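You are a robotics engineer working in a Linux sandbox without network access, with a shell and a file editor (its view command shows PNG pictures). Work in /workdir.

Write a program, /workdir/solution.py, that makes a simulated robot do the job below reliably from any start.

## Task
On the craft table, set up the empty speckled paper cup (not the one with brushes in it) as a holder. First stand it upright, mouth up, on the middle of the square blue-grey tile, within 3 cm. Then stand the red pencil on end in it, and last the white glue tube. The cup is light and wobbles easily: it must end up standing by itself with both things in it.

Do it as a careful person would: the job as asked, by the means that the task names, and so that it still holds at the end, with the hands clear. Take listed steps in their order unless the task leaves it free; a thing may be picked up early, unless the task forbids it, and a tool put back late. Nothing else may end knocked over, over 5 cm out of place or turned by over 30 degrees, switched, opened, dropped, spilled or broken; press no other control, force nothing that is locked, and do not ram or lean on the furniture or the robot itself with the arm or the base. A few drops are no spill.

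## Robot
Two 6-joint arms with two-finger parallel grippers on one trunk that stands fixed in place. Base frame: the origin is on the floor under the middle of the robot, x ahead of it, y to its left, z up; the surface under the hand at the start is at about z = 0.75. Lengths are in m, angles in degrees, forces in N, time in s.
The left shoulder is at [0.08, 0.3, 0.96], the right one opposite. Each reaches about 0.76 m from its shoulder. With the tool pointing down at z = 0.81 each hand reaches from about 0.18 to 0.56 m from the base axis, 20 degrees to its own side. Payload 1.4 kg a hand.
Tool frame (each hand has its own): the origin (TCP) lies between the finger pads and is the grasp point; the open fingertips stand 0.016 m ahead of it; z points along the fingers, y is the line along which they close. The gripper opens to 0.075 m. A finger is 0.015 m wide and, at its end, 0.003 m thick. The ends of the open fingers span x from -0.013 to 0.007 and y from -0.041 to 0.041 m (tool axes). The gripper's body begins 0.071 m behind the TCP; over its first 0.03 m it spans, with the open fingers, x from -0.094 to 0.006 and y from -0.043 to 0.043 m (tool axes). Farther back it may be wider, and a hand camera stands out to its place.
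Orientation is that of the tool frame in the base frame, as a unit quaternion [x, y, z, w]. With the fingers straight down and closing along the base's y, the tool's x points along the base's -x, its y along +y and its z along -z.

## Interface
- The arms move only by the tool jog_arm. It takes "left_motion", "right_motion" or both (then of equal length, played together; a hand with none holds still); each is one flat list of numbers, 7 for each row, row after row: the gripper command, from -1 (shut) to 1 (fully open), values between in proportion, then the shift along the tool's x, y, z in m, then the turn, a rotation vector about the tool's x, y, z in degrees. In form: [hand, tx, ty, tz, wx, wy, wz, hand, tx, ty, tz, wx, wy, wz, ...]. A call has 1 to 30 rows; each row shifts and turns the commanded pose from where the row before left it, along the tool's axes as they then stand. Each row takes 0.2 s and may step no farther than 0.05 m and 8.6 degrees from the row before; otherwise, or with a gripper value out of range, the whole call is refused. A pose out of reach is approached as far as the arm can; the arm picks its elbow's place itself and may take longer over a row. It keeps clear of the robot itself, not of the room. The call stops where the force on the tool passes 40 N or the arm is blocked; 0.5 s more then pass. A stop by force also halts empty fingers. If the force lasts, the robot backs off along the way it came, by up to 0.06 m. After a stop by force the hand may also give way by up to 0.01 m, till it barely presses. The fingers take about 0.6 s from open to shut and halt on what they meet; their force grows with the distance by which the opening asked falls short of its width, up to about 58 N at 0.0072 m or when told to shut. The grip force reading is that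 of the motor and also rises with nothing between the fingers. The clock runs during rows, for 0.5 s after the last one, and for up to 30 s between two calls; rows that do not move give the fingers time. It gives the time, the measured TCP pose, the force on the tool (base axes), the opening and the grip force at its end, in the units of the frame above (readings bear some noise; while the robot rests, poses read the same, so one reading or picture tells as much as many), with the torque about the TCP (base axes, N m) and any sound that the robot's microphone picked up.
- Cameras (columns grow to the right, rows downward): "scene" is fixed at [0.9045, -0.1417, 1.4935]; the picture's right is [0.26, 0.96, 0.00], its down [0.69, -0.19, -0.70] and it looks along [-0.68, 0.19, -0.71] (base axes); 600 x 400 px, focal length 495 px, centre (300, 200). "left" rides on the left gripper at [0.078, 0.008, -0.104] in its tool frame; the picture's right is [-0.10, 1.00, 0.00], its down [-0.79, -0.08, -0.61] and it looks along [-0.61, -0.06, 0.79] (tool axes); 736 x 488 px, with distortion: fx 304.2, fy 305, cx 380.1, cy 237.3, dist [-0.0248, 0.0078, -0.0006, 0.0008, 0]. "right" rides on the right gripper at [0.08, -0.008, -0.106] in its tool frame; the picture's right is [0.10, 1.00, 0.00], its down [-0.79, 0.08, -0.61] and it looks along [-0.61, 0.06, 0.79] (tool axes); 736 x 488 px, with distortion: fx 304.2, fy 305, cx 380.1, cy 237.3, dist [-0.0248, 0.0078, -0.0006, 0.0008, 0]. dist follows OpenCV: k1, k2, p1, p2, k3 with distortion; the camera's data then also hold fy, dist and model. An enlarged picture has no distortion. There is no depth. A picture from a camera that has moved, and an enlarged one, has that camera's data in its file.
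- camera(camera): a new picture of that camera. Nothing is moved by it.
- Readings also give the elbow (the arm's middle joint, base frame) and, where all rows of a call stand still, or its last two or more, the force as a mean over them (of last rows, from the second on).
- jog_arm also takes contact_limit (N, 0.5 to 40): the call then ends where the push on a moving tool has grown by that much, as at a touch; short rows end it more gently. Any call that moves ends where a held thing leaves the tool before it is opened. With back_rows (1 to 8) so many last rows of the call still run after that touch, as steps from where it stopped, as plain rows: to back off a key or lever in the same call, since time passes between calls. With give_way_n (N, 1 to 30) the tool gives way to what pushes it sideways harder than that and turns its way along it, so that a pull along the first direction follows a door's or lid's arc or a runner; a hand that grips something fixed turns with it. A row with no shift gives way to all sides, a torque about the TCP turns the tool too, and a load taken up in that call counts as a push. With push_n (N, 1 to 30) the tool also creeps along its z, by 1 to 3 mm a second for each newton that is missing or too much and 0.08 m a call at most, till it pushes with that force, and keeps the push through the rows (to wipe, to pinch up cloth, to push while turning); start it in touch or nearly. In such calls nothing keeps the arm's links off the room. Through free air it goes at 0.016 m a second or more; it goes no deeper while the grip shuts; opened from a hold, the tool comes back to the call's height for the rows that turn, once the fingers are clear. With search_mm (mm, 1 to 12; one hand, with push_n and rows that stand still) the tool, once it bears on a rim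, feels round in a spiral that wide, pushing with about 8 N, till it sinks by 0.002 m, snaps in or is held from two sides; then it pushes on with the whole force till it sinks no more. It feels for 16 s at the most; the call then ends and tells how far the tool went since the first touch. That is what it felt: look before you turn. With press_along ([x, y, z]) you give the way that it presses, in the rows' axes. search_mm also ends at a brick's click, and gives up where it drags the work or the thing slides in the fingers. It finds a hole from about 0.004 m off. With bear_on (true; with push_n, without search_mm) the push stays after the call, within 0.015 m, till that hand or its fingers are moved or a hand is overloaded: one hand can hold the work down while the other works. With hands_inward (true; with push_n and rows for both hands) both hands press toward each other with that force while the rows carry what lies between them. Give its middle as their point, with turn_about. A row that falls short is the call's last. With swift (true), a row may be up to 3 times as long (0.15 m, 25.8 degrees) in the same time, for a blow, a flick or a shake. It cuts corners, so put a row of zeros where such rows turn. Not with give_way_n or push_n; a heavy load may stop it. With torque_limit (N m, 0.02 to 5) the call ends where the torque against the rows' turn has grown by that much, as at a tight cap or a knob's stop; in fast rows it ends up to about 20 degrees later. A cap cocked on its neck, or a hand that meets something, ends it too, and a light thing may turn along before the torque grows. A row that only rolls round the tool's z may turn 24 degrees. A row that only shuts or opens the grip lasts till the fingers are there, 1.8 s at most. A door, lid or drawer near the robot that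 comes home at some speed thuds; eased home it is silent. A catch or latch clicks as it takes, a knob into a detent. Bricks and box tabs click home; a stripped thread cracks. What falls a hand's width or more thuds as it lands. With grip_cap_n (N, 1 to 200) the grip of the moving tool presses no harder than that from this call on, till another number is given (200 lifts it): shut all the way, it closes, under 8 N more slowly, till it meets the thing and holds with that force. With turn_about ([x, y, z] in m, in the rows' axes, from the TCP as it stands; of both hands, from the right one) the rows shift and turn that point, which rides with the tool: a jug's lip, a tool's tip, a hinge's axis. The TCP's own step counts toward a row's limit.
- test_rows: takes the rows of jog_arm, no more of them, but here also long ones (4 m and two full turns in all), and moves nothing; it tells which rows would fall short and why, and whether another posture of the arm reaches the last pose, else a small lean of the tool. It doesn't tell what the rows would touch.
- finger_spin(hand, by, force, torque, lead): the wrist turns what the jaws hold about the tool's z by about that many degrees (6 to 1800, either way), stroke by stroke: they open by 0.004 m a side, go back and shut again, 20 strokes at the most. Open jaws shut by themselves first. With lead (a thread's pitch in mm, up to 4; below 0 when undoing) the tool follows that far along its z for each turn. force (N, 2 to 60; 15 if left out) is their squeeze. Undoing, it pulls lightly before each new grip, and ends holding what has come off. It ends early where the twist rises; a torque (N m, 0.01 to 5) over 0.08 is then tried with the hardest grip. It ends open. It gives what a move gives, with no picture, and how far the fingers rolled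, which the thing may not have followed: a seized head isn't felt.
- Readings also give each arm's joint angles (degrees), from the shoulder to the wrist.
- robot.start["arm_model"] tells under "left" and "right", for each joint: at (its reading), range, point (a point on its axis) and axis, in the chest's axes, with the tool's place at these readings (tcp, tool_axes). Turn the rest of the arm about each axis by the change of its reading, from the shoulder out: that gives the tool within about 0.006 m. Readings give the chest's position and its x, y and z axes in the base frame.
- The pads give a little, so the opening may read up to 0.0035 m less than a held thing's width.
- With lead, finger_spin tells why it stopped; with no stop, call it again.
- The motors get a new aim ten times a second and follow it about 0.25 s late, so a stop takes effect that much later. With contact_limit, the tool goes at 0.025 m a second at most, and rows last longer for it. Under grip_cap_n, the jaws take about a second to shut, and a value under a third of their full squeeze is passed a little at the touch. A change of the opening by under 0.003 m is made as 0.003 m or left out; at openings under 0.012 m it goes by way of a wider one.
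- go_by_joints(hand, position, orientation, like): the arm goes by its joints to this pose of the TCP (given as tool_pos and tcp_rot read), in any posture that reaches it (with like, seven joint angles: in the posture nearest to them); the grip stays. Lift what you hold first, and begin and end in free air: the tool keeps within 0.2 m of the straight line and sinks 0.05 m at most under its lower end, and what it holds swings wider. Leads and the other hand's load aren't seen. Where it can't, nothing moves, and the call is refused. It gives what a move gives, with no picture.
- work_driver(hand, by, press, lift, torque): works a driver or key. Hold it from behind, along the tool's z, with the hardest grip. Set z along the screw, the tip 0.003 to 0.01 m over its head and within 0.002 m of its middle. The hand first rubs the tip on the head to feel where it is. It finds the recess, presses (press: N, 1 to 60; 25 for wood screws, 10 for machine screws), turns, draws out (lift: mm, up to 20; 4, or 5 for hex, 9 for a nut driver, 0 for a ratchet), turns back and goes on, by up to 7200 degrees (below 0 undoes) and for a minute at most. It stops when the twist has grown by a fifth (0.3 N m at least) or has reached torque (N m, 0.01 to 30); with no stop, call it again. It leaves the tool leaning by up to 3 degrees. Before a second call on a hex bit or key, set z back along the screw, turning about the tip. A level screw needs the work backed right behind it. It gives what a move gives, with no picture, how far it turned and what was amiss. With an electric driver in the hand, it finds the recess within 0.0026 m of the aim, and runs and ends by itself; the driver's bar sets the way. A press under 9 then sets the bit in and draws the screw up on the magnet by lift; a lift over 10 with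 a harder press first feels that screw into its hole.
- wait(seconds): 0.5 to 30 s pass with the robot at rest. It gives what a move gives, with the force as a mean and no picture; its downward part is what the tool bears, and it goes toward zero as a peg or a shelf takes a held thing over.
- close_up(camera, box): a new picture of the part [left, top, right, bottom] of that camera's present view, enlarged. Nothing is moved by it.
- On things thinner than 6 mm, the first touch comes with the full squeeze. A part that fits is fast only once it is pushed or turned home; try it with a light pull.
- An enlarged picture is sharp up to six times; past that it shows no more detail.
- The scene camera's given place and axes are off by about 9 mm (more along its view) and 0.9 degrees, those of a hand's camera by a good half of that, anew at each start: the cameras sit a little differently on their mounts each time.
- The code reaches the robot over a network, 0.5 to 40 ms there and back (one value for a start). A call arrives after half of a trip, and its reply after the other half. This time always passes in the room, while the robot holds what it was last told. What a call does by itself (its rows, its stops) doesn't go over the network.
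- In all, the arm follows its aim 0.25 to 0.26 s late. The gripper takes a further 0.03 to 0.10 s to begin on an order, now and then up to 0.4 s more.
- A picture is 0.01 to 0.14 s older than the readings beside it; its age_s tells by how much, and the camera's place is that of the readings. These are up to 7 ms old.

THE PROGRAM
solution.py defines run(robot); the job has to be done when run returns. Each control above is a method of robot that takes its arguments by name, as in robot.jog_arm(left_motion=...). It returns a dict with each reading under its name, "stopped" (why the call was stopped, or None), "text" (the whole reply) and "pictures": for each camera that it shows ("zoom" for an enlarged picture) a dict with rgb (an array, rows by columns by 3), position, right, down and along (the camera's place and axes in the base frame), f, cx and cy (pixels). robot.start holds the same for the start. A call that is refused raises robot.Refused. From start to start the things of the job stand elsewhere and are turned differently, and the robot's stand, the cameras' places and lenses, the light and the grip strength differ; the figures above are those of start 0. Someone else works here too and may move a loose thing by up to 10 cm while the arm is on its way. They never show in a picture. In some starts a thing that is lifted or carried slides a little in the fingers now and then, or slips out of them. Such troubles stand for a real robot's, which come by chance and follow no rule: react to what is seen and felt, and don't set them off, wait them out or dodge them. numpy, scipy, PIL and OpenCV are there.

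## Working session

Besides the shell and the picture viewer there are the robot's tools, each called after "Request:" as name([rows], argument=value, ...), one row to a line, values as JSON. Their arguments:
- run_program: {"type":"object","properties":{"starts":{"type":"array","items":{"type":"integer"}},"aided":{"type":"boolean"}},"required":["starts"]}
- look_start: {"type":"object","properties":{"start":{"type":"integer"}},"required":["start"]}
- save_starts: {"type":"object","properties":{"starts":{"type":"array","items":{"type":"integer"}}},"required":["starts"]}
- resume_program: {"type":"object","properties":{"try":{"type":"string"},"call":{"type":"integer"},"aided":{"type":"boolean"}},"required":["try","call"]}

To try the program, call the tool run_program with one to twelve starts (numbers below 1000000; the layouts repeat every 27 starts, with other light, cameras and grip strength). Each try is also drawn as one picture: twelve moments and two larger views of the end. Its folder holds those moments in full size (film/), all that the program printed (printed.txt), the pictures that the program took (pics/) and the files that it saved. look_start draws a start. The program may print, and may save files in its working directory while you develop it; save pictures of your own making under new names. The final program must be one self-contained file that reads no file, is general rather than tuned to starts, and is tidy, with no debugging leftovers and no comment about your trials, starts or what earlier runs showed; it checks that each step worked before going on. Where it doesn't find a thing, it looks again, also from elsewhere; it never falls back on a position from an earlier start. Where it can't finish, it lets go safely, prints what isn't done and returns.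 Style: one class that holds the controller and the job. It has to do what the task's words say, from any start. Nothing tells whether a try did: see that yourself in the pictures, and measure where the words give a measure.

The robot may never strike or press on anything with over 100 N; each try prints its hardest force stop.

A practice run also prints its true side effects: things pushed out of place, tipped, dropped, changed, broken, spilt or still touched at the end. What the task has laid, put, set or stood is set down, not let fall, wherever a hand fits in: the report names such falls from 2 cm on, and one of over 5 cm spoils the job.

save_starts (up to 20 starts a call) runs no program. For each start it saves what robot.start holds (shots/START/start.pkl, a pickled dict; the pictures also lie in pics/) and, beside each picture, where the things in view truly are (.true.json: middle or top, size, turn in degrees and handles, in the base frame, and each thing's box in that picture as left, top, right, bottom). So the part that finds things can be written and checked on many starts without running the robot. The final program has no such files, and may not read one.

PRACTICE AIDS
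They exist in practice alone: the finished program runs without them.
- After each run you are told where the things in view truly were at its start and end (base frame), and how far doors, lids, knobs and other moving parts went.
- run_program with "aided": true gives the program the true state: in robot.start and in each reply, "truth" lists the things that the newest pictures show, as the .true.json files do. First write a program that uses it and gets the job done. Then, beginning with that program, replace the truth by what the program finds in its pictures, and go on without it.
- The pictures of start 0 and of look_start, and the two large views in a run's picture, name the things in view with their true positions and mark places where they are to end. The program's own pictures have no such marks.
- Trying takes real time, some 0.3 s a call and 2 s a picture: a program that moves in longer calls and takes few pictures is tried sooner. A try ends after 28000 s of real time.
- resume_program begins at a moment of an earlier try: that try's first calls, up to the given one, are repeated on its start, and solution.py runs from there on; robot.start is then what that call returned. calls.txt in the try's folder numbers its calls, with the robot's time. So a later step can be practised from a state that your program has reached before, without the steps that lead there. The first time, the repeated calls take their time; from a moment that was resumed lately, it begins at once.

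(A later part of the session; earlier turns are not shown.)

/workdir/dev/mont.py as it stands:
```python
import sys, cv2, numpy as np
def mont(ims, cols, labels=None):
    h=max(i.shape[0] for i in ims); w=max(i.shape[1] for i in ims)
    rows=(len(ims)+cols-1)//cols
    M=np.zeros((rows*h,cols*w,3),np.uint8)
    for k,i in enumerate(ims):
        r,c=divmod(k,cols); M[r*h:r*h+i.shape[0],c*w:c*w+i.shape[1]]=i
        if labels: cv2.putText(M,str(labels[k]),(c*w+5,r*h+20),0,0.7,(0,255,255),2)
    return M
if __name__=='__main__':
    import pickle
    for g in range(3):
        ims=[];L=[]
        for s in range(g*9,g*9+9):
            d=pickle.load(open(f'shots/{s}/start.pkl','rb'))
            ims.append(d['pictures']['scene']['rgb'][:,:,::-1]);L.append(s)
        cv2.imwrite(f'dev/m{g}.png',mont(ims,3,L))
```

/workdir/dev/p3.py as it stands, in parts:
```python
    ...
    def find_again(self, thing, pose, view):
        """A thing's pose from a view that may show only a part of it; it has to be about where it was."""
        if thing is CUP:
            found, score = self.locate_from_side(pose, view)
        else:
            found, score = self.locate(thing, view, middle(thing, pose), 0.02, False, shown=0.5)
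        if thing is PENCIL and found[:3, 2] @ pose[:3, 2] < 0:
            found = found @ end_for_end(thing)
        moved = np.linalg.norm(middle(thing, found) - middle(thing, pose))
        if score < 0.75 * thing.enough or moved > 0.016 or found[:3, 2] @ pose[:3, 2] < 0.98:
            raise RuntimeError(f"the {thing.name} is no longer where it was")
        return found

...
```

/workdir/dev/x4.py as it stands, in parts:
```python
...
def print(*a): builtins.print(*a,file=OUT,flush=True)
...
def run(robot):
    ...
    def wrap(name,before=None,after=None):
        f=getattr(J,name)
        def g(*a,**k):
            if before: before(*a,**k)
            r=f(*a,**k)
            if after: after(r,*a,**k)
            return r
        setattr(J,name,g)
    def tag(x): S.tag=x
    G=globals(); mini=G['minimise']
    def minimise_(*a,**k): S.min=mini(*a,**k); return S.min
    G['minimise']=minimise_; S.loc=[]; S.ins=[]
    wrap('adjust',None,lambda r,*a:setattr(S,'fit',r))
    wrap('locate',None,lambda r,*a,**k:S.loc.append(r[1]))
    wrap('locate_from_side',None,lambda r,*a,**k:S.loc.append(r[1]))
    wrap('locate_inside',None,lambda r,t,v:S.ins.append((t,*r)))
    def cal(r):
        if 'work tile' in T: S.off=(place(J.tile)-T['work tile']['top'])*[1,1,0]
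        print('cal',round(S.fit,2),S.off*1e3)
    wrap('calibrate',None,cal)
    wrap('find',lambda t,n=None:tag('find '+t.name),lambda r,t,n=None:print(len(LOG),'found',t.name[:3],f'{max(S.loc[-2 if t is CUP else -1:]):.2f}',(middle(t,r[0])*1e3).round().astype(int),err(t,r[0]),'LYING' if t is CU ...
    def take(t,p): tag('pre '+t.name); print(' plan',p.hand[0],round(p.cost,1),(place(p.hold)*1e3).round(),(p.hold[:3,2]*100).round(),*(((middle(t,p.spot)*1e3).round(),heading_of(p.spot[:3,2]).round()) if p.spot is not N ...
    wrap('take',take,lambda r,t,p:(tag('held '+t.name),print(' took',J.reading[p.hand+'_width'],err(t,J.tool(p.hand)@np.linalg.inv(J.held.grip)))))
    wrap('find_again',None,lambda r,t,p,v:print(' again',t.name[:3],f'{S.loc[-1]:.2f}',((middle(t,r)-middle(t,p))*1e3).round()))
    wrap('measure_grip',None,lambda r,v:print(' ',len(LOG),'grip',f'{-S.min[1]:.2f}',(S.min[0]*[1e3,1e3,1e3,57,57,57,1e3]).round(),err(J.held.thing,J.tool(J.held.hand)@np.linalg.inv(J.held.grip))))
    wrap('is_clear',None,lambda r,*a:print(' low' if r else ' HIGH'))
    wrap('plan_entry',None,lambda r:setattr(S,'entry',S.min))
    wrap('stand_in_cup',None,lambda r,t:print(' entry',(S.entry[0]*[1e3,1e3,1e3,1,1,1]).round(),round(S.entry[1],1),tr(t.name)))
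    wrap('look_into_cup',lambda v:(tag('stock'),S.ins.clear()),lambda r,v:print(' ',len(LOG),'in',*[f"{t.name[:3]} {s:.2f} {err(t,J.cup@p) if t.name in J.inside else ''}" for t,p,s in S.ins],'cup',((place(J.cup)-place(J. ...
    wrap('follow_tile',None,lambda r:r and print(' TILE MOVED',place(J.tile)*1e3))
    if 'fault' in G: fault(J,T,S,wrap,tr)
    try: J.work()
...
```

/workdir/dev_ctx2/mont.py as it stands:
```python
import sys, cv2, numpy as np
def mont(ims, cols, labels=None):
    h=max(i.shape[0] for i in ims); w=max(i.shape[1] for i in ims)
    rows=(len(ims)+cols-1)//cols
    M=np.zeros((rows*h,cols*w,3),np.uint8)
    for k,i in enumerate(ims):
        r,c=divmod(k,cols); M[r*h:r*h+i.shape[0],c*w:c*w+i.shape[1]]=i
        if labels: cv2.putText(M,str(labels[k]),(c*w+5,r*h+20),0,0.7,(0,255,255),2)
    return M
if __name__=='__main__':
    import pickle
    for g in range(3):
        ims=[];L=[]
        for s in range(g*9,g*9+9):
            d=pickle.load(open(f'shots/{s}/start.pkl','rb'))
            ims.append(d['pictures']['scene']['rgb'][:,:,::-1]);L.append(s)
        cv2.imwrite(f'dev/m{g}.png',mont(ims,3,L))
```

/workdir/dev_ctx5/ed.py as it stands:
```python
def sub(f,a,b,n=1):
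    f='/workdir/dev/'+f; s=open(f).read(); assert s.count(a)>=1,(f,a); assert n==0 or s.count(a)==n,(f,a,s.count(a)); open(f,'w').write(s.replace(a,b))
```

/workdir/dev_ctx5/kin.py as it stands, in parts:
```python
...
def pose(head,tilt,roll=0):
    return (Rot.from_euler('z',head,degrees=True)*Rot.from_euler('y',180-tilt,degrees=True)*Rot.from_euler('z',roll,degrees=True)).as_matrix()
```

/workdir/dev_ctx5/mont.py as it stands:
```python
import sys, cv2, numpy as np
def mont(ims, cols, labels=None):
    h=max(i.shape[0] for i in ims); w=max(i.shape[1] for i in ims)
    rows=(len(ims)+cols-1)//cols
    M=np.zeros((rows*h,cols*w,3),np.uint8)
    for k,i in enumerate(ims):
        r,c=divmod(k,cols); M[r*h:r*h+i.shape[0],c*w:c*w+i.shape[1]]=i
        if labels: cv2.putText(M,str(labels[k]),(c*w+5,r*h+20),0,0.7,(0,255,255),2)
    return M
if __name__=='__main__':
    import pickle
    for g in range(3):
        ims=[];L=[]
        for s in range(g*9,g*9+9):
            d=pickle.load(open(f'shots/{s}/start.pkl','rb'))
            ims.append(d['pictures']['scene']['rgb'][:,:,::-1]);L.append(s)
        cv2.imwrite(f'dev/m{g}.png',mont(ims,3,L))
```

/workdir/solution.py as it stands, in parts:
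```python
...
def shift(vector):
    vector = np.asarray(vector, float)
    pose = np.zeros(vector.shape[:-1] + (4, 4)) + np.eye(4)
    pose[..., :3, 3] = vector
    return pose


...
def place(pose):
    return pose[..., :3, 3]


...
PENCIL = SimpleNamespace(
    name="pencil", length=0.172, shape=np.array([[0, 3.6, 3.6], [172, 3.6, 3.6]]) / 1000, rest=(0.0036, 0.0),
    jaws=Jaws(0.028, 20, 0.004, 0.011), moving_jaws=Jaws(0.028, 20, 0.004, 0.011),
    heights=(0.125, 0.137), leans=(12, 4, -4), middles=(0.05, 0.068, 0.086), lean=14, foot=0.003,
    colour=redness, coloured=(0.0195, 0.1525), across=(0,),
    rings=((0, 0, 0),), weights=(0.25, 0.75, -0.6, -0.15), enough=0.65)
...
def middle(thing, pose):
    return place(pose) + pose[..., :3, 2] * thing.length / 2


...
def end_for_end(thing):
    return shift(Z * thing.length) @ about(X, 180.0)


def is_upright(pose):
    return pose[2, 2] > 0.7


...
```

View /workdir/dev/v.png

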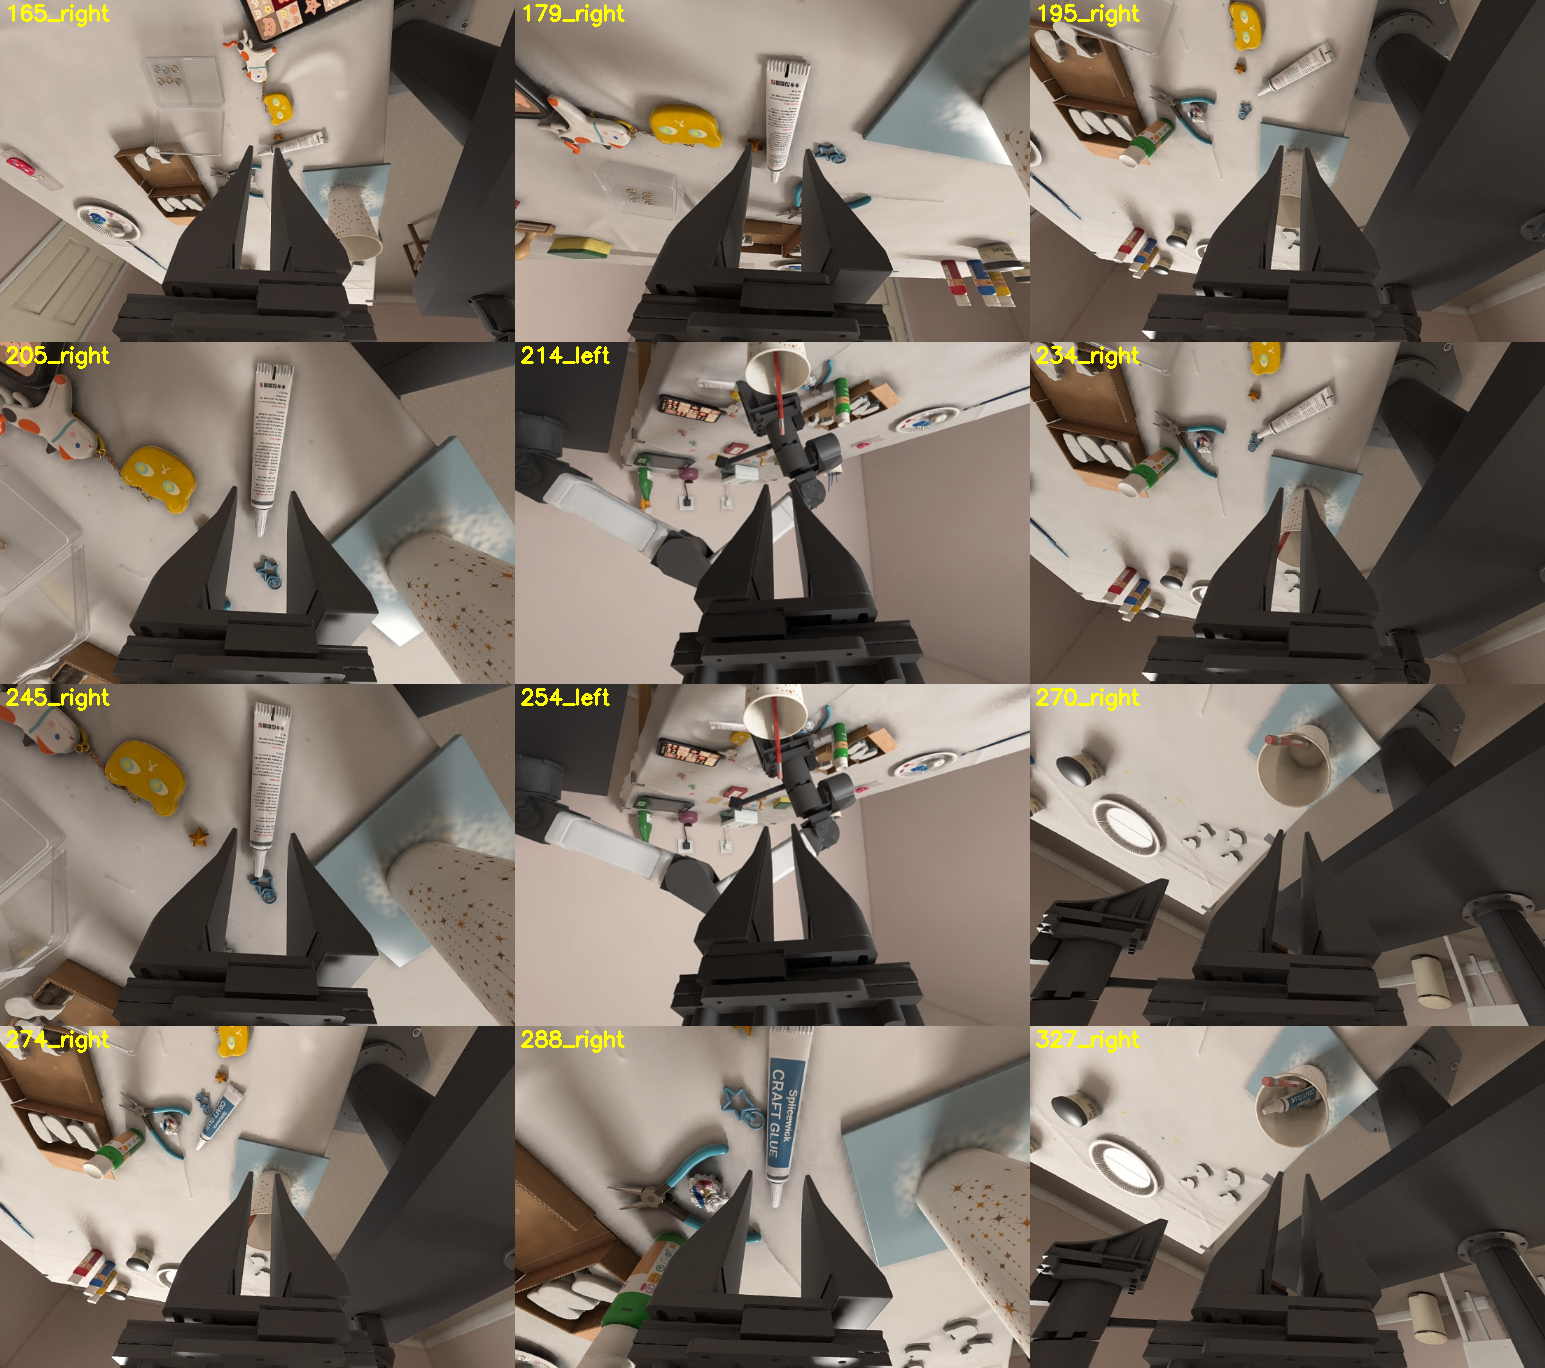

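```bash
cd /workdir; for d in runs/0{13,14,15,16,17,18,19,20,21,22,23,24,25,26,29}_*; do [ -d $d ] || continue; n=$(cat $d/printed.txt $d/out.txt 2>/dev/null | grep -c -E "left the tool|not between"); r=$(cat $d/printed.txt $d/out.txt 2>/dev/null | grep -E "left the tool" | sed -E 's/.*row ([0-9]+) \((.)[a-z]* hand.*/\2\1/' | tr '\n' ','); echo -n "$(basename $d | sed s/_start/:/)=$n[$r] "; done; echo; python3 -c "
import sys; sys.path.insert(0,'dev')
from mont import mont
import cv2,glob,os
print(' '.join(os.path.basename(f)[:-4] for f in sorted(glob.glob('runs/029_start300/pics/*.png'))))"
```

```text
016:57=0[] 016:58=1[r4,] 016:62=0[] 016:67=0[] 016:71=0[] 016:80=0[] 017:118=0[] 017:119=0[] 017:120=1[r5,] 017:122=0[] 017:123=0[] 017:126=0[] 017:127=1[r4,] 017:128=2[r14,r6,] 017:129=0[] 017:131=0[] 018:127=0[] 019:127=0[] 020:120=0[] 021:120=1[r8,] 022:0=0[] 022:1=0[] 022:2=0[] 023:216=0[] 023:217=0[] 023:218=0[] 023:219=0[] 023:220=0[] 023:221=0[] 023:222=0[] 023:223=0[] 023:224=0[] 023:225=0[] 023:229=0[] 023:235=1[r6,] 024:1=1[r4,] 024:13=0[] 024:3=0[] 024:9=0[] 025:1=0[] 025:3=0[] 025:4=0[] 026:245=1[r4,] 026:247=0[] 026:248=1[r14,] 026:251=1[r8,] 026:256=0[] 026:258=0[] 026:259=1[r7,] 026:260=0[] 026:265=0[] 026:267=0[] 029:295=0[] 029:296=0[] 029:300=0[] 029:307=1[l4,] 029:308=0[] 029:309=0[] 029:311=0[] 029:315=0[] 029:317=0[] 029:318=0[] 029:320=0[] 029:323=2[r5,r9,] 
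000_left 000_right 000_scene 001_scene 004_right 008_right 014_right 018_right 023_left 027_left 033_left 037_left 039_scene 043_left 047_left 051_left 055_scene 058_left 063_left 068_left 073_left 080_scene 083_scene 085_left 088_right 102_scene 105_left 109_left 113_left 116_left 120_left 125_left 145_left 150_left 155_left 158_left 168_right 172_left 174_right 188_scene 191_left 194_left 198_left 202_left 205_left 209_left 212_left 216_left 220_left 224_right 229_right 233_left 236_left 240_left 243_left 246_left 249_left 254_left 257_left 262_right 267_left 270_left 273_left 277_left 281_right 284_right 286_scene 289_left 292_left 295_left 299_left 303_right 307_right 310_right 313_right 316_right 333_right 337_right 340_right 343_right 353_left 356_right 358_left 369_scene 372_left 375_left 379_right
```

```bash
cd /workdir; python3 -c "
import sys; sys.path.insert(0,'dev')
from mont import mont
import cv2
n=['039_scene','043_left','047_left','051_left','058_left','063_left','105_left','109_left','172_left','174_right','191_left','194_left','198_left','202_left','205_left','209_left','212_left','216_left','289_left','292_left','295_left','299_left','372_left','375_left']
ims=[cv2.resize(cv2.imread(f'runs/029_start300/pics/{k}.png'),None,fx=.52,fy=.52) for k in n]
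cv2.imwrite('dev/v.png',mont(ims,4,n))"
```

```text
(no output)
```

View /workdir/dev/v.png

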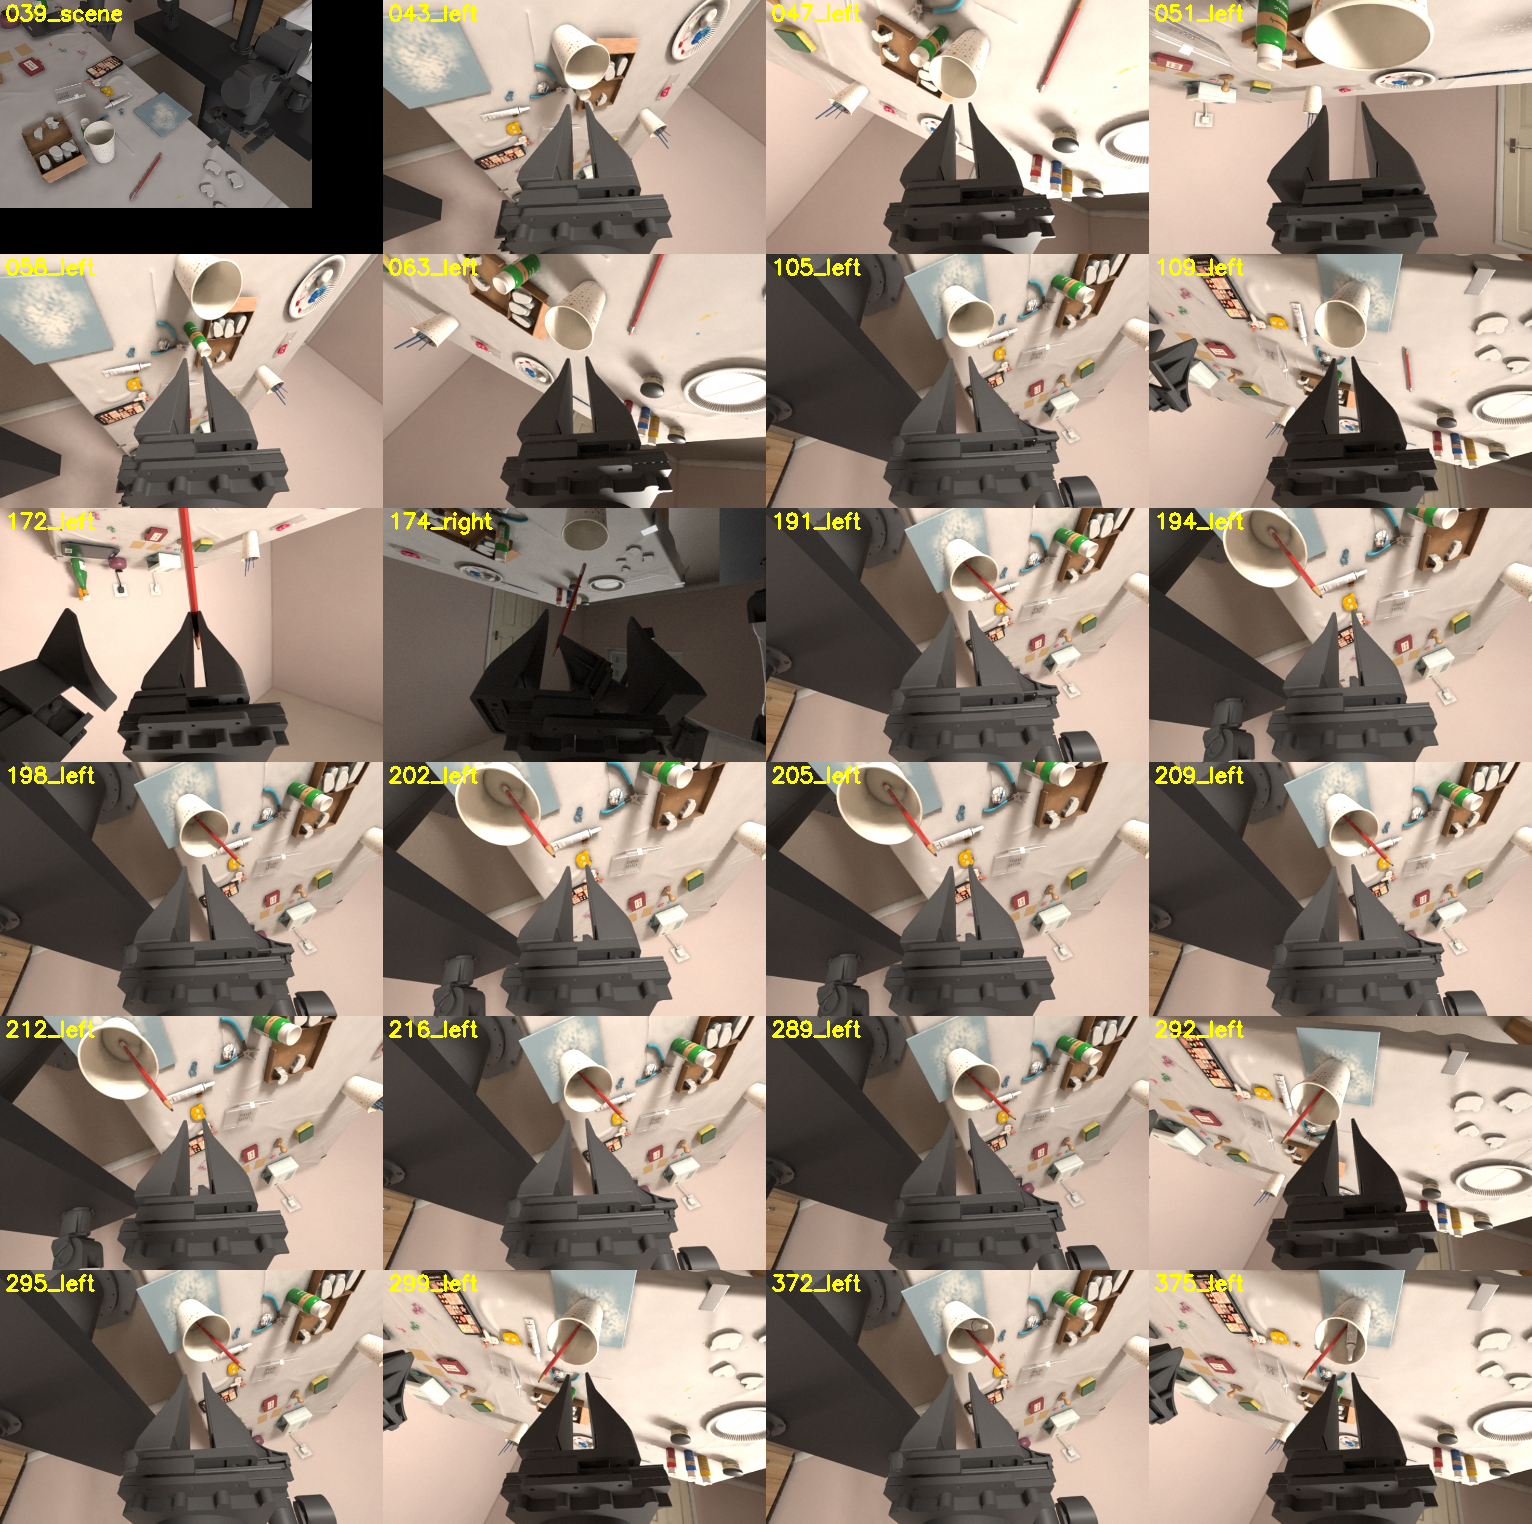

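```bash
cd /workdir; cp -r dev dev_ctx6; cat dev/ed.py; python3 - <<'E'
import sys; sys.path.insert(0,'dev')
from ed import sub
sub('dev/p3.py','''        if thing is PENCIL and found[:3, 2] @ pose[:3, 2] < 0:
            found = found @ end_for_end(thing)
''','''        if thing is PENCIL:  # its ends are alike, and glare may hide the only one in sight
            found = found @ end_for_end(thing) if found[:3, 2] @ pose[:3, 2] < 0 else found
            found = found @ shift(Z * np.clip((place(pose) - place(found)) @ found[:3, 2], -0.03, 0.03))
''')
E
cat dev/p[0-9].py dev/x4.py > solution.py; grep -n "glare" dev/p3.py
```

```text
def sub(f,a,b,n=1):
    f='/workdir/dev/'+f; s=open(f).read(); assert s.count(a)>=1,(f,a); assert n==0 or s.count(a)==n,(f,a,s.count(a)); open(f,'w').write(s.replace(a,b))Traceback (most recent call last):
  File "<stdin>", line 3, in <module>
  File "/workdir/dev/ed.py", line 2, in sub
    f='/workdir/dev/'+f; s=open(f).read(); assert s.count(a)>=1,(f,a); assert n==0 or s.count(a)==n,(f,a,s.count(a)); open(f,'w').write(s.replace(a,b))
                           ~~~~^^^
FileNotFoundError: [Errno 2] No such file or directory: '/workdir/dev/dev/p3.py'
```

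```bash
cd /workdir; python3 - <<'E'
import sys; sys.path.insert(0,'dev')
from ed import sub
sub('p3.py','''        if thing is PENCIL and found[:3, 2] @ pose[:3, 2] < 0:
            found = found @ end_for_end(thing)
''','''        if thing is PENCIL:  # its ends are alike, and glare may hide the only one in sight
            found = found @ end_for_end(thing) if found[:3, 2] @ pose[:3, 2] < 0 else found
            found = found @ shift(Z * np.clip((place(pose) - place(found)) @ found[:3, 2], -0.03, 0.03))
''')
sub('x4.py',"wrap('locate',None,lambda r,*a,**k:S.loc.append(r[1]))","wrap('locate',None,lambda r,*a,**k:(S.loc.append(r[1]),setattr(S,'raw',r[0])))\n    wrap('sight',None,lambda r,t,*a:builtins.print('   sight',len(LOG)-1,t.name[:3],f'{r[1]:.2f}',(middle(t,r[0])*1e3).round(),'up' if is_upright(r[0]) else '',file=TR))")
sub('x4.py',"((middle(t,r)-middle(t,p))*1e3).round()))","((middle(t,r)-middle(t,p))*1e3).round(),*([((middle(t,S.raw)-middle(t,p))*1e3).round()] if t is PENCIL else [])))")
E
cat dev/p[0-9].py dev/x4.py > solution.py; grep -n "glare" dev/p3.py
```

```text
104:        if thing is PENCIL:  # its ends are alike, and glare may hide the only one in sight
```

Request:
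run_program(starts=[300,315], aided=true)

```text
start 300: the program ran to its end; ended at 1589 s after 631 calls; force stops 0; side effects: none; picture: runs/030_start300/film.png
truly, at the start (base frame, m): paper cup middle [0.602, 0.018, 0.806], turned -90.0 degrees; work tile top [0.351, -0.002, 0.756], turned 3.0 degrees; pencil middle [0.543, 0.159, 0.754], turned -159.0 degrees; glue tube middle [0.441, -0.147, 0.756], turned -86.0 degrees; mobile phone middle [0.377, -0.349, 0.755], turned -83.0 degrees; unpainted heart middle [0.434, 0.3, 0.754], turned -80.0 degrees; clay cat charm middle [0.46, -0.29, 0.757], turned -90.0 degrees; unpainted bear middle [0.371, 0.26, 0.754], turned -75.0 degrees; unpainted bear middle [0.351, 0.33, 0.754], turned -110.0 degrees; yellow swivel ring middle [0.455, -0.267, 0.752], turned to -0.0 degrees (shut -100.0, open 100.0); phone side button middle [0.412, -0.384, 0.755], slid to -0.0 (shut 0.0, open 0.001); unpainted heart middle [0.449, 0.366, 0.754], turned -125.0 degrees; bear key charm middle [0.446, -0.217, 0.754], turned -90.0 degrees; acrylic clay roller middle [0.41, 0.443, 0.762], turned -87.0 degrees; clay star bead middle [0.462, -0.166, 0.754], turned -91.0 degrees; case snap tab middle [0.57, -0.202, 0.817], turned to -0.0 degrees (shut 0.0, open 25.0)
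truly, at the end (base frame, m): paper cup middle [0.358, -0.009, 0.812], turned -104.0 degrees; work tile top [0.351, -0.002, 0.756], turned 3.0 degrees; pencil middle [0.381, -0.024, 0.845], turned -40.0 degrees; glue tube middle [0.366, 0.001, 0.814], turned -62.0 degrees; unpainted bear middle [0.371, 0.26, 0.754], turned -75.0 degrees; unpainted bear middle [0.351, 0.33, 0.754], turned -110.0 degrees; mobile phone middle [0.377, -0.349, 0.755], turned -83.0 degrees; clay cat charm middle [0.46, -0.29, 0.757], turned -90.0 degrees; unpainted heart middle [0.434, 0.3, 0.754], turned -80.0 degrees; yellow swivel ring middle [0.455, -0.267, 0.752], turned to -0.0 degrees (shut -100.0, open 100.0); bear key charm middle [0.446, -0.217, 0.754], turned -90.0 degrees; unpainted heart middle [0.449, 0.366, 0.754], turned -125.0 degrees; acrylic clay roller middle [0.41, 0.443, 0.762], turned -87.0 degrees; clay star bead middle [0.462, -0.166, 0.754], turned -91.0 degrees; case snap tab middle [0.57, -0.202, 0.817], turned to -0.0 degrees (shut 0.0, open 25.0); findings case middle [0.566, -0.289, 0.758], turned -15.0 degrees
truly, parts that move: yellow swivel ring turns from -100 (shut) to 100 (open) degrees: -0 at the start, -0 to -0 on the way, -0 at the end; phone side button slides from 0 (shut) to 1 (open) mm: -0 at the start, -0 to -0 on the way, -0 at the end; case snap tab turns from 0 (shut) to 25 (open) degrees: -0 at the start, -0 to -0 on the way, -0 at the end; blue clasp gate turns from 0 (shut) to 28 (open) degrees: -0 at the start, -0 to -0 on the way, -0 at the end; blue swivel ring turns from 0 (shut) to 360 (open) degrees: -0 at the start, -0 to -0 on the way, -0 at the end; pliers handle turns from 0 (shut) to 34 (open) degrees: -0 at the start, -0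 to -0 on the way, -0 at the end; chain link turns from -100 (shut) to 100 (open) degrees: -0 at the start, -0 to -0 on the way, -0 at the end; chain link turns from -100 (shut) to 100 (open) degrees: -0.1 at the start, -0.1 to -0.1 on the way, -0.1 at the end

start 315: the program ran to its end; ended at 600 s after 284 calls; force stops 0; side effects: none; picture: runs/030_start315/film.png
truly, at the start (base frame, m): paper cup middle [0.552, 0.018, 0.806], turned -90.0 degrees; work tile top [0.347, 0.013, 0.756], turned -3.0 degrees; pencil middle [0.522, 0.23, 0.754], turned 17.0 degrees; glue tube middle [0.391, -0.147, 0.756], turned -86.0 degrees; clay cat charm middle [0.41, -0.29, 0.757], turned -90.0 degrees; unpainted heart middle [0.384, 0.3, 0.754], turned -80.0 degrees; yellow swivel ring middle [0.405, -0.267, 0.752], turned to -0.0 degrees (shut -100.0, open 100.0); unpainted heart middle [0.399, 0.366, 0.754], turned -125.0 degrees; bear key charm middle [0.396, -0.217, 0.754], turned -90.0 degrees; mobile phone middle [0.327, -0.349, 0.755], turned -83.0 degrees; unpainted bear middle [0.321, 0.26, 0.754], turned -75.0 degrees; phone side button middle [0.362, -0.384, 0.755], slid to -0.0 (shut 0.0, open 0.001); unpainted bear middle [0.301, 0.33, 0.754], turned -110.0 degrees; case snap tab middle [0.52, -0.202, 0.817], turned to -0.0 degrees (shut 0.0, open 25.0); findings case middle [0.516, -0.289, 0.758], turned -15.0 degrees; case lid middle [0.533, -0.226, 0.786], turned to 136.2 degrees (shut 0.0, open 136.0)
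truly, at the end (base frame, m): paper cup middle [0.349, 0.011, 0.812], turned -100.0 degrees; work tile top [0.347, 0.013, 0.756], turned -3.0 degrees; pencil middle [0.369, -0.006, 0.845], turned -37.0 degrees; glue tube middle [0.352, 0.014, 0.811], turned -76.0 degrees; clay cat charm middle [0.41, -0.29, 0.757], turned -90.0 degrees; unpainted heart middle [0.384, 0.3, 0.754], turned -80.0 degrees; yellow swivel ring middle [0.405, -0.267, 0.752], turned to -0.0 degrees (shut -100.0, open 100.0); unpainted bear middle [0.321, 0.26, 0.754], turned -75.0 degrees; unpainted heart middle [0.399, 0.366, 0.754], turned -125.0 degrees; bear key charm middle [0.396, -0.217, 0.754], turned -90.0 degrees; case snap tab middle [0.52, -0.202, 0.817], turned to -0.0 degrees (shut 0.0, open 25.0); mobile phone middle [0.327, -0.349, 0.755], turned -83.0 degrees; unpainted bear middle [0.301, 0.33, 0.754], turned -110.0 degrees; phone side button middle [0.362, -0.384, 0.755], slid to -0.0 (shut 0.0, open 0.001); case lid middle [0.533, -0.226, 0.786], turned to 136.2 degrees (shut 0.0, open 136.0); findings case middle [0.516, -0.289, 0.758], turned -15.0 degrees
truly, parts that move: yellow swivel ring turns from -100 (shut) to 100 (open) degrees: -0 at the start, -0 to -0 on the way, -0 at the end; phone side button slides from 0 (shut) to 1 (open) mm: -0 at the start, -0 to -0 on the way, -0 at the end; case snap tab turns from 0 (shut) to 25 (open) degrees: -0 at the start, -0 to -0 on the way, -0 at the end; case lid turns from 0 (shut) to 136 (open) degrees: 136.2 at the start, 136.2 to 136.2 on the way, 136.2 at the end; blue clasp gate turns from 0 (shut) to 28 (open) degrees: -0 at the start, -0 to -0 on the way, -0 at the end; blue swivel ring turns from 0 (shut) to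 360 (open) degrees: -0 at the start, -0 to -0 on the way, -0 at the end; box flap turns from 178 (shut) to 0 (open) degrees: -0 at the start, -0 to -0 on the way, -0 at the end; pliers handle turns from 0 (shut) to 34 (open) degrees: -0 at the start, -0 to -0 on the way, -0 at the end
```

```bash
cd /workdir; cat runs/030_start315/out.txt; echo; cat runs/030_start300/out.txt; grep sight runs/030_start300/trace.txt | awk '{$1="";printf "%s|", $0}' | cut -c1-6000
```

```text
cal 0.53 [ 6.1 -0.9  0. ]
15 found pap 0.68 [553  21 806] [-5  4  0] 
 plan l 0.1 [  0.  38. 108.] [ 77.  -7. -64.]
 again pap 0.53 [10. -3. -4.]
 again pap 0.56 [-7.  3.  1.]
 again pap 0.59 [0. 1. 0.]
 took 0.0059 [-3  4 -3]
 low
  22 grip 0.51 [ 0.  1.  0.  0. -1.  0.  1.] [-2 -1 -1]
25 found pap 0.62 [352  12 812] [-2  0  0] 
27 found pen 0.92 [525 237 754] [-3  8  0] 
 plan l 6.2 [-11.   0.  69.] [100.   0.   0.] [405. 217. 754.] 16.0
 again pen 0.90 [ 1. -3.  0.] [-2. -3.  0.]
 again pen 0.90 [ 0. -1.  0.] [-2. -2.  0.]
 took 0.0059 [ 0 -1  1]
 low
31 found pen 0.85 [403 224 754] [-1  6  0] 
 plan l 1.3 [-11.   0. 128.] [ 98.   0. -21.]
 again pen 0.90 [-0.  1.  0.] [-11.  -2.   0.]
Trouble: the pencil is no longer where it was.
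38 found pap 0.60 [352  12 812] [-2  1  0] 
  39 in pen 0.10  cup [-0. -0. -0.]
41 found pen 0.91 [390 172 754] [0 6 0] 
 plan l 0.1 [-11.  -0.  44.] [98.  0. 21.]
 again pen 0.92 [-0.  2.  0.] [-6. -0.  0.]
 again pen 0.91 [ 0. -0.  0.] [-7. -2.  0.]
 took 0.0062 [3 3 1]
  46 grip 0.88 [-0.  4.  1. -0. -1.  1.  8.] [1 1 5]
 again pap 0.65 [ 2.  1. -1.]
 entry [ 2. -2.  0.  0. 63.  1.] 0.0 pen [366  -9 845] y-45 t86
49 found pap 0.56 [353  11 812] [-2  1  0] 
  50 in pen 0.82 [-1  0  2] cup [ 1. -2. -0.]
52 found glu 0.54 [ 394 -151  756] [-3 -3  0] 
 plan r 14.5 [-11.   0.  45.] [97.  0. 26.] [ 334. -151.  756.] -7.0
 again glu 0.59 [-2.  3.  0.]
 again glu 0.56 [4. 0. 0.]
 took 0.0194 [-1  0  2]
 low
56 found glu 0.54 [ 335 -151  756] [-3 -2  0] 
 plan r 7.2 [-10.   0.  92.] [ 93.   0. -37.]
 again glu 0.64 [-2.  0.  0.]
 again glu 0.68 [-1.  2.  0.]
 took 0.0161 [-6  4  2]
  61 grip 0.50 [ 0. -3. -1. -0. -1.  0. -2.] [-3  1  4]
 again pap 0.47 [-2.  5.  4.]
 entry [-16.  -3.   7. -24.  46.  -0.] 2.8 glu [352  14 811] y-76 t30
64 found pap 0.60 [354  12 812] [-2  2  0] 
  65 in pen 0.73 [ 2 -3  2] glu 0.68 [2 1 7] cup [ 2. -1. -0.]
Done: the cup stands on the tile with the pencil and the glue tube in it.
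pap [349  11 812] y-100 t0 pen [369  -6 845] y-37 t83 glu [352  14 811] y-76 t30 MB 290

cal 0.76 [ 6.6 -0.3  0. ]
12 found pap 0.64 [603  23 806] [-6  6  0] 
 plan l 0.3 [  0.  38. 108.] [ 77.  -7. -64.]
 again pap 0.42 [ 0.  2. -4.]
 again pap 0.46 [ 1. -1. -1.]
 took 0.0064 [-4  3 -5]
 low
  18 grip 0.47 [-1.  1.  0. -0.  0.  0. -1.] [-3 -1 -2]
21 found pap 0.60 [359  -5 812] [-2  1  0] 
23 found pen 0.90 [538 163 754] [-11   4   0] 
 plan l 5.1 [-11.  -0.  88.] [ 97.  -0. -26.] [538. 183. 754.] -130.0
 again pen 0.92 [ 1. -1.  0.] [-4. -3.  0.]
Trouble: the pencil is no longer where it was.
28 found pap 0.61 [360  -5 812] [-1  1  0] 
30 found pen 0.89 [557 245 754] [-13   6   0] 
 plan l 6.0 [-10.   0.  81.] [87.  0. 50.] [537. 245. 754.] 58.0
 again pen 0.88 [ 0. -1.  0.] [-5. -3.  0.]
 again pen 0.86 [ 0. -0.  0.] [-5. -2.  0.]
 took 0.0055 [-11  -2   0]
 low
34 found pen 0.91 [535 254 754] [-10   5   0] 
 plan l 0.9 [-11.  -0.  44.] [98.  0. 21.]
 again pen 0.91 [ 4. -2.  0.] [ 2. -4.  0.]
 again pen 0.91 [ 1. -1.  0.] [-0. -3.  0.]
 took 0.0061 [-5  3  0]
  39 grip 0.86 [-0. -2.  2.  0.  2.  0. -6.] [ 2 -1  8]
 again pap 0.62 [4. 0. 1.]
 entry [ 2. -2.  0. -1. 65.  0.] 0.0 pen [377 -27 845] y-44 t93
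Trouble: the paper cup is nowhere to be seen.
Trouble: the paper cup is nowhere to be seen.
Trouble: the paper cup is nowhere to be seen.
143 found pap 0.59 [363  -7 812] [-2  2  0] 
  144 in pen 0.86 [ 2 -2  2] cup [ 7. -6. -0.]
146 found glu 0.53 [ 446 -152  756] [-1 -5  0] 
 plan r 14.4 [-11.   0.  45.] [97.  0. 26.] [ 386. -172.  756.] 34.0
 again glu 0.64 [-4.  1.  0.]
 again glu 0.62 [0. 0. 0.]
 took 0.02 [-5 -1  1]
 low
150 found glu 0.53 [ 389 -174  756] [-5 -4  0] 
 plan r 6.9 [-10.   0.  91.] [ 96.   0. -28.]
 again glu 0.68 [-1.  1.  0.]
 again glu 0.69 [-0.  0.  0.]
 took 0.0165 [-6 -2  1]
  155 grip 0.42 [ 1. -1. -1.  0.  4. -0. -2.] [-3 -4  3]
 again pap 0.52 [-2.  2.  2.]
 entry [-15.  -8.  10. -10.  56.   0.] 2.0 glu [366   1 814] y-62 t22
172 found pap 0.54 [363  -8 812] [-1  1  0] 
  173 in pen 0.80 [ 3 -2  3] glu 0.50 [0 1 6] cup [ 8. -6. -0.]
Done: the cup stands on the tile with the pencil and the glue tube in it.
pap [358  -9 812] y-104 t0 pen [381 -24 845] y-40 t89 glu [366   1 814] y-62 t22 MB 413
 9 pap 0.38 [455. -13. 785.]| 9 pap 0.38 [371. 12. 791.]| 9 pap 0.37 [345. -18. 791.]| 9 pap 0.56 [611. 15. 806.] up| 10 pap 0.52 [606. 24. 806.] up| 11 pap 0.64 [603. 23. 806.] up| 19 pap 0.49 [361. -5. 812.] up| 20 pap 0.60 [359. -5. 812.] up| 20 pen 0.86 [546. 157. 754.]| 21 pen 0.92 [540. 167. 754.]| 22 pen 0.90 [538. 163. 754.]| 26 pap 0.45 [361. -6. 812.] up| 27 pap 0.61 [360. -5. 812.] up| 27 pen 0.85 [570. 239. 754.]| 28 pen 0.91 [558. 250. 754.]| 29 pen 0.89 [557. 245. 754.]| 32 pen 0.91 [536. 255. 754.]| 33 pen 0.91 [535. 254. 754.]| 40 pap 0.49 [342. 25. 791.]| 41 pap 0.57 [361. -8. 812.] up| 42 pap 0.48 [342. 25. 791.]| 43 pap 0.54 [362. -8. 812.] up| 43 pap 0.54 [362. -8. 812.] up| 44 pap 0.49 [343. 25. 791.]| 45 pap 0.55 [362. -8. 812.] up|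 46 pap 0.49 [343. 24. 791.]| 47 pap 0.54 [362. -8. 812.] up| 48 pap 0.39 [ 686. -106. 785.]| 49 pap 0.40 [969. -8. 785.]| 50 pap 0.33 [ 450. -159. 785.]| 51 pap 0.39 [363. 2. 812.] up| 52 pap 0.48 [343. 24. 791.]| 53 pap 0.58 [361. -8. 812.] up| 54 pap 0.47 [342. 24. 791.]| 55 pap 0.43 [364. -10. 812.] up| 56 pap 0.48 [343. 26. 791.]| 57 pap 0.52 [362. -8. 812.] up| 58 pap 0.47 [342. 25. 791.]| 59 pap 0.33 [896. 136. 785.]| 60 pap 0.55 [1002. -359. 806.] up| 61 pap 0.37 [327. 74. 785.]| 62 pap 0.50 [363. -9. 812.] up| 63 pap 0.47 [343. 26. 791.]| 64 pap 0.54 [362. -8. 812.] up| 65 pap 0.42 [ 216. -288. 785.]| 66 pap 0.34 [ 553. -253. 785.]| 68 pap 0.47 [342. 23. 791.]| 69 pap 0.55 [363. -8. 812.] up| 70 pap 0.47 [343. 25. 791.]| 71 pap 0.56 [362. -8. 812.] up| 71 pap 0.56 [362. -8. 812.] up| 72 pap 0.48 [343. 25. 791.]| 73 pap 0.56 [362. -8. 812.] up| 74 pap 0.48 [343. 25. 791.]| 75 pap 0.56 [362. -8. 812.] up| 76 pap 0.35 [363. 69. 791.]| 77 pap 0.49 [344. -65. 791.]| 78 pap 0.46 [344. -9. 791.]| 79 pap 0.54 [363. -9. 812.] up| 80 pap 0.49 [343. 25. 791.]| 81 pap 0.38 [707. -35. 785.]| 82 pap 0.33 [996. 8. 785.]| 83 pap 0.44 [364. -9. 812.] up| 84 pap 0.48 [343. 25. 791.]| 85 pap 0.55 [362. -8. 812.] up| 86 pap 0.48 [342. 25. 791.]| 87 pap 0.35 [941. 87. 785.]| 88 pap 0.56 [1005. -358. 806.] up| 89 pap 0.37 [574. 495. 785.]| 90 pap 0.38 [518. 456. 806.] up| 91 pap 0.40 [864. 431. 785.]| 92 pap 0.35 [895. 354. 785.]| 93 pap 0.39 [ 392. -166. 785.]| 94 pap 0.31 [ 460. -143. 785.]| 96 pap 0.47 [343. 24. 791.]| 97 pap 0.55 [362. -8. 812.] up| 98 pap 0.48 [343. 25. 791.]| 99 pap 0.57 [362. -8. 812.] up| 99 pap 0.57 [362. -8. 812.] up| 100 pap 0.48 [343. 24. 791.]| 101 pap 0.53 [362. -8. 812.] up| 102 pap 0.47 [343. 24. 791.]| 103 pap 0.53 [361. -8. 812.] up| 104 pap 0.50 [337.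 66. 791.]| 105 pap 0.46 [458. -69. 785.]| 106 pap 0.37 [365. -7. 812.] up| 107 pap 0.45 [477. -86. 785.]| 108 pap 0.41 [362. -16. 812.] up| 109 pap 0.48 [343. 24. 791.]| 110 pap 0.54 [362. -8. 812.] up| 111 pap 0.48 [343. 25. 791.]| 112 pap 0.33 [939. 107. 785.]| 113 pap 0.47 [364. -9. 812.] up| 114 pap 0.48 [344. 24. 791.]| 115 pap 0.57 [361. -8. 812.] up| 116 pap 0.48 [342. 24. 791.]| 117 pap 0.35 [941. 80. 785.]| 118 pap 0.46 [ 994. -359. 806.] up| 119 pap 0.37 [569. 497. 785.]| 120 pap 0.36 [868. 457. 785.]| 121 pap 0.38 [867. 433. 785.]| 122 pap 0.42 [970. 395. 785.]| 123 pap 0.36 [325. -79. 785.]| 124 pap 0.36 [ 409. -125. 785.]| 125 pap 0.52 [364. -13. 812.] up| 126 pap 0.47 [343. 26. 791.]| 128 pap 0.48 [342. 24. 791.]| 129 pap 0.57 [361. -8. 812.] up| 130 pap 0.47 [342. 25. 791.]| 131 pap 0.55 [363. -8. 812.] up| 131 pap 0.55 [363. -8. 812.] up| 132 pap 0.43 [472. -89. 785.]| 133 pap 0.38 [367. -7. 812.] up| 134 pap 0.46 [477. -85. 785.]| 135 pap 0.45 [366. -6. 812.] up| 136 pap 0.50 [336. 67. 791.]| 137 pap 0.45 [459. -69. 785.]| 138 pap 0.40 [366. -5. 812.] up| 139 pap 0.47 [476. -86. 785.]| 140 pap 0.50 [361. -16. 812.] up| 141 pap 0.41 [366. -9. 812.] up| 142 pap 0.59 [363. -7. 812.] up| 143 glu 0.33 [296. 76. 756.]| 143 glu 0.43 [ 452. -145. 756.]| 143 glu 0.37 [ 636. -125. 756.]| 143 glu 0.46 [ 445. -154. 756.]| 144 glu 0.52 [ 448. -154. 756.]| 145 glu 0.53 [ 446. -152. 756.]| 148 glu 0.51 [ 392. -175. 756.]| 149 glu 0.53 [ 389. -174. 756.]| 156 pap 0.47 [343. 19. 791.]| 157 pap 0.53 [362. -8. 812.] up| 158 pap 0.48 [343. 17. 791.]| 159 pap 0.59 [362. -8. 812.] up| 159 pap 0.59 [362. -8. 812.] up| 160 pap 0.48 [343. 18. 791.]| 161 pap 0.54 [361. -8. 812.] up| 162 pap 0.48 [343. 17. 791.]| 163 pap 0.49 [362. -8. 812.] up| 164 pap 0.39 [364. 62. 791.]| 165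 pap 0.44 [339. 50. 791.]| 166 pap 0.58 [361. -8. 812.] up| 167 pap 0.49 [342. 18. 791.]| 168 pap 0.47 [343. -68. 791.]| 169 pap 0.47 [344. -6. 791.]| 170 pap 0.43 [366. -8. 812.] up| 171 pap 0.54 [363. -8. 812.] up|
```

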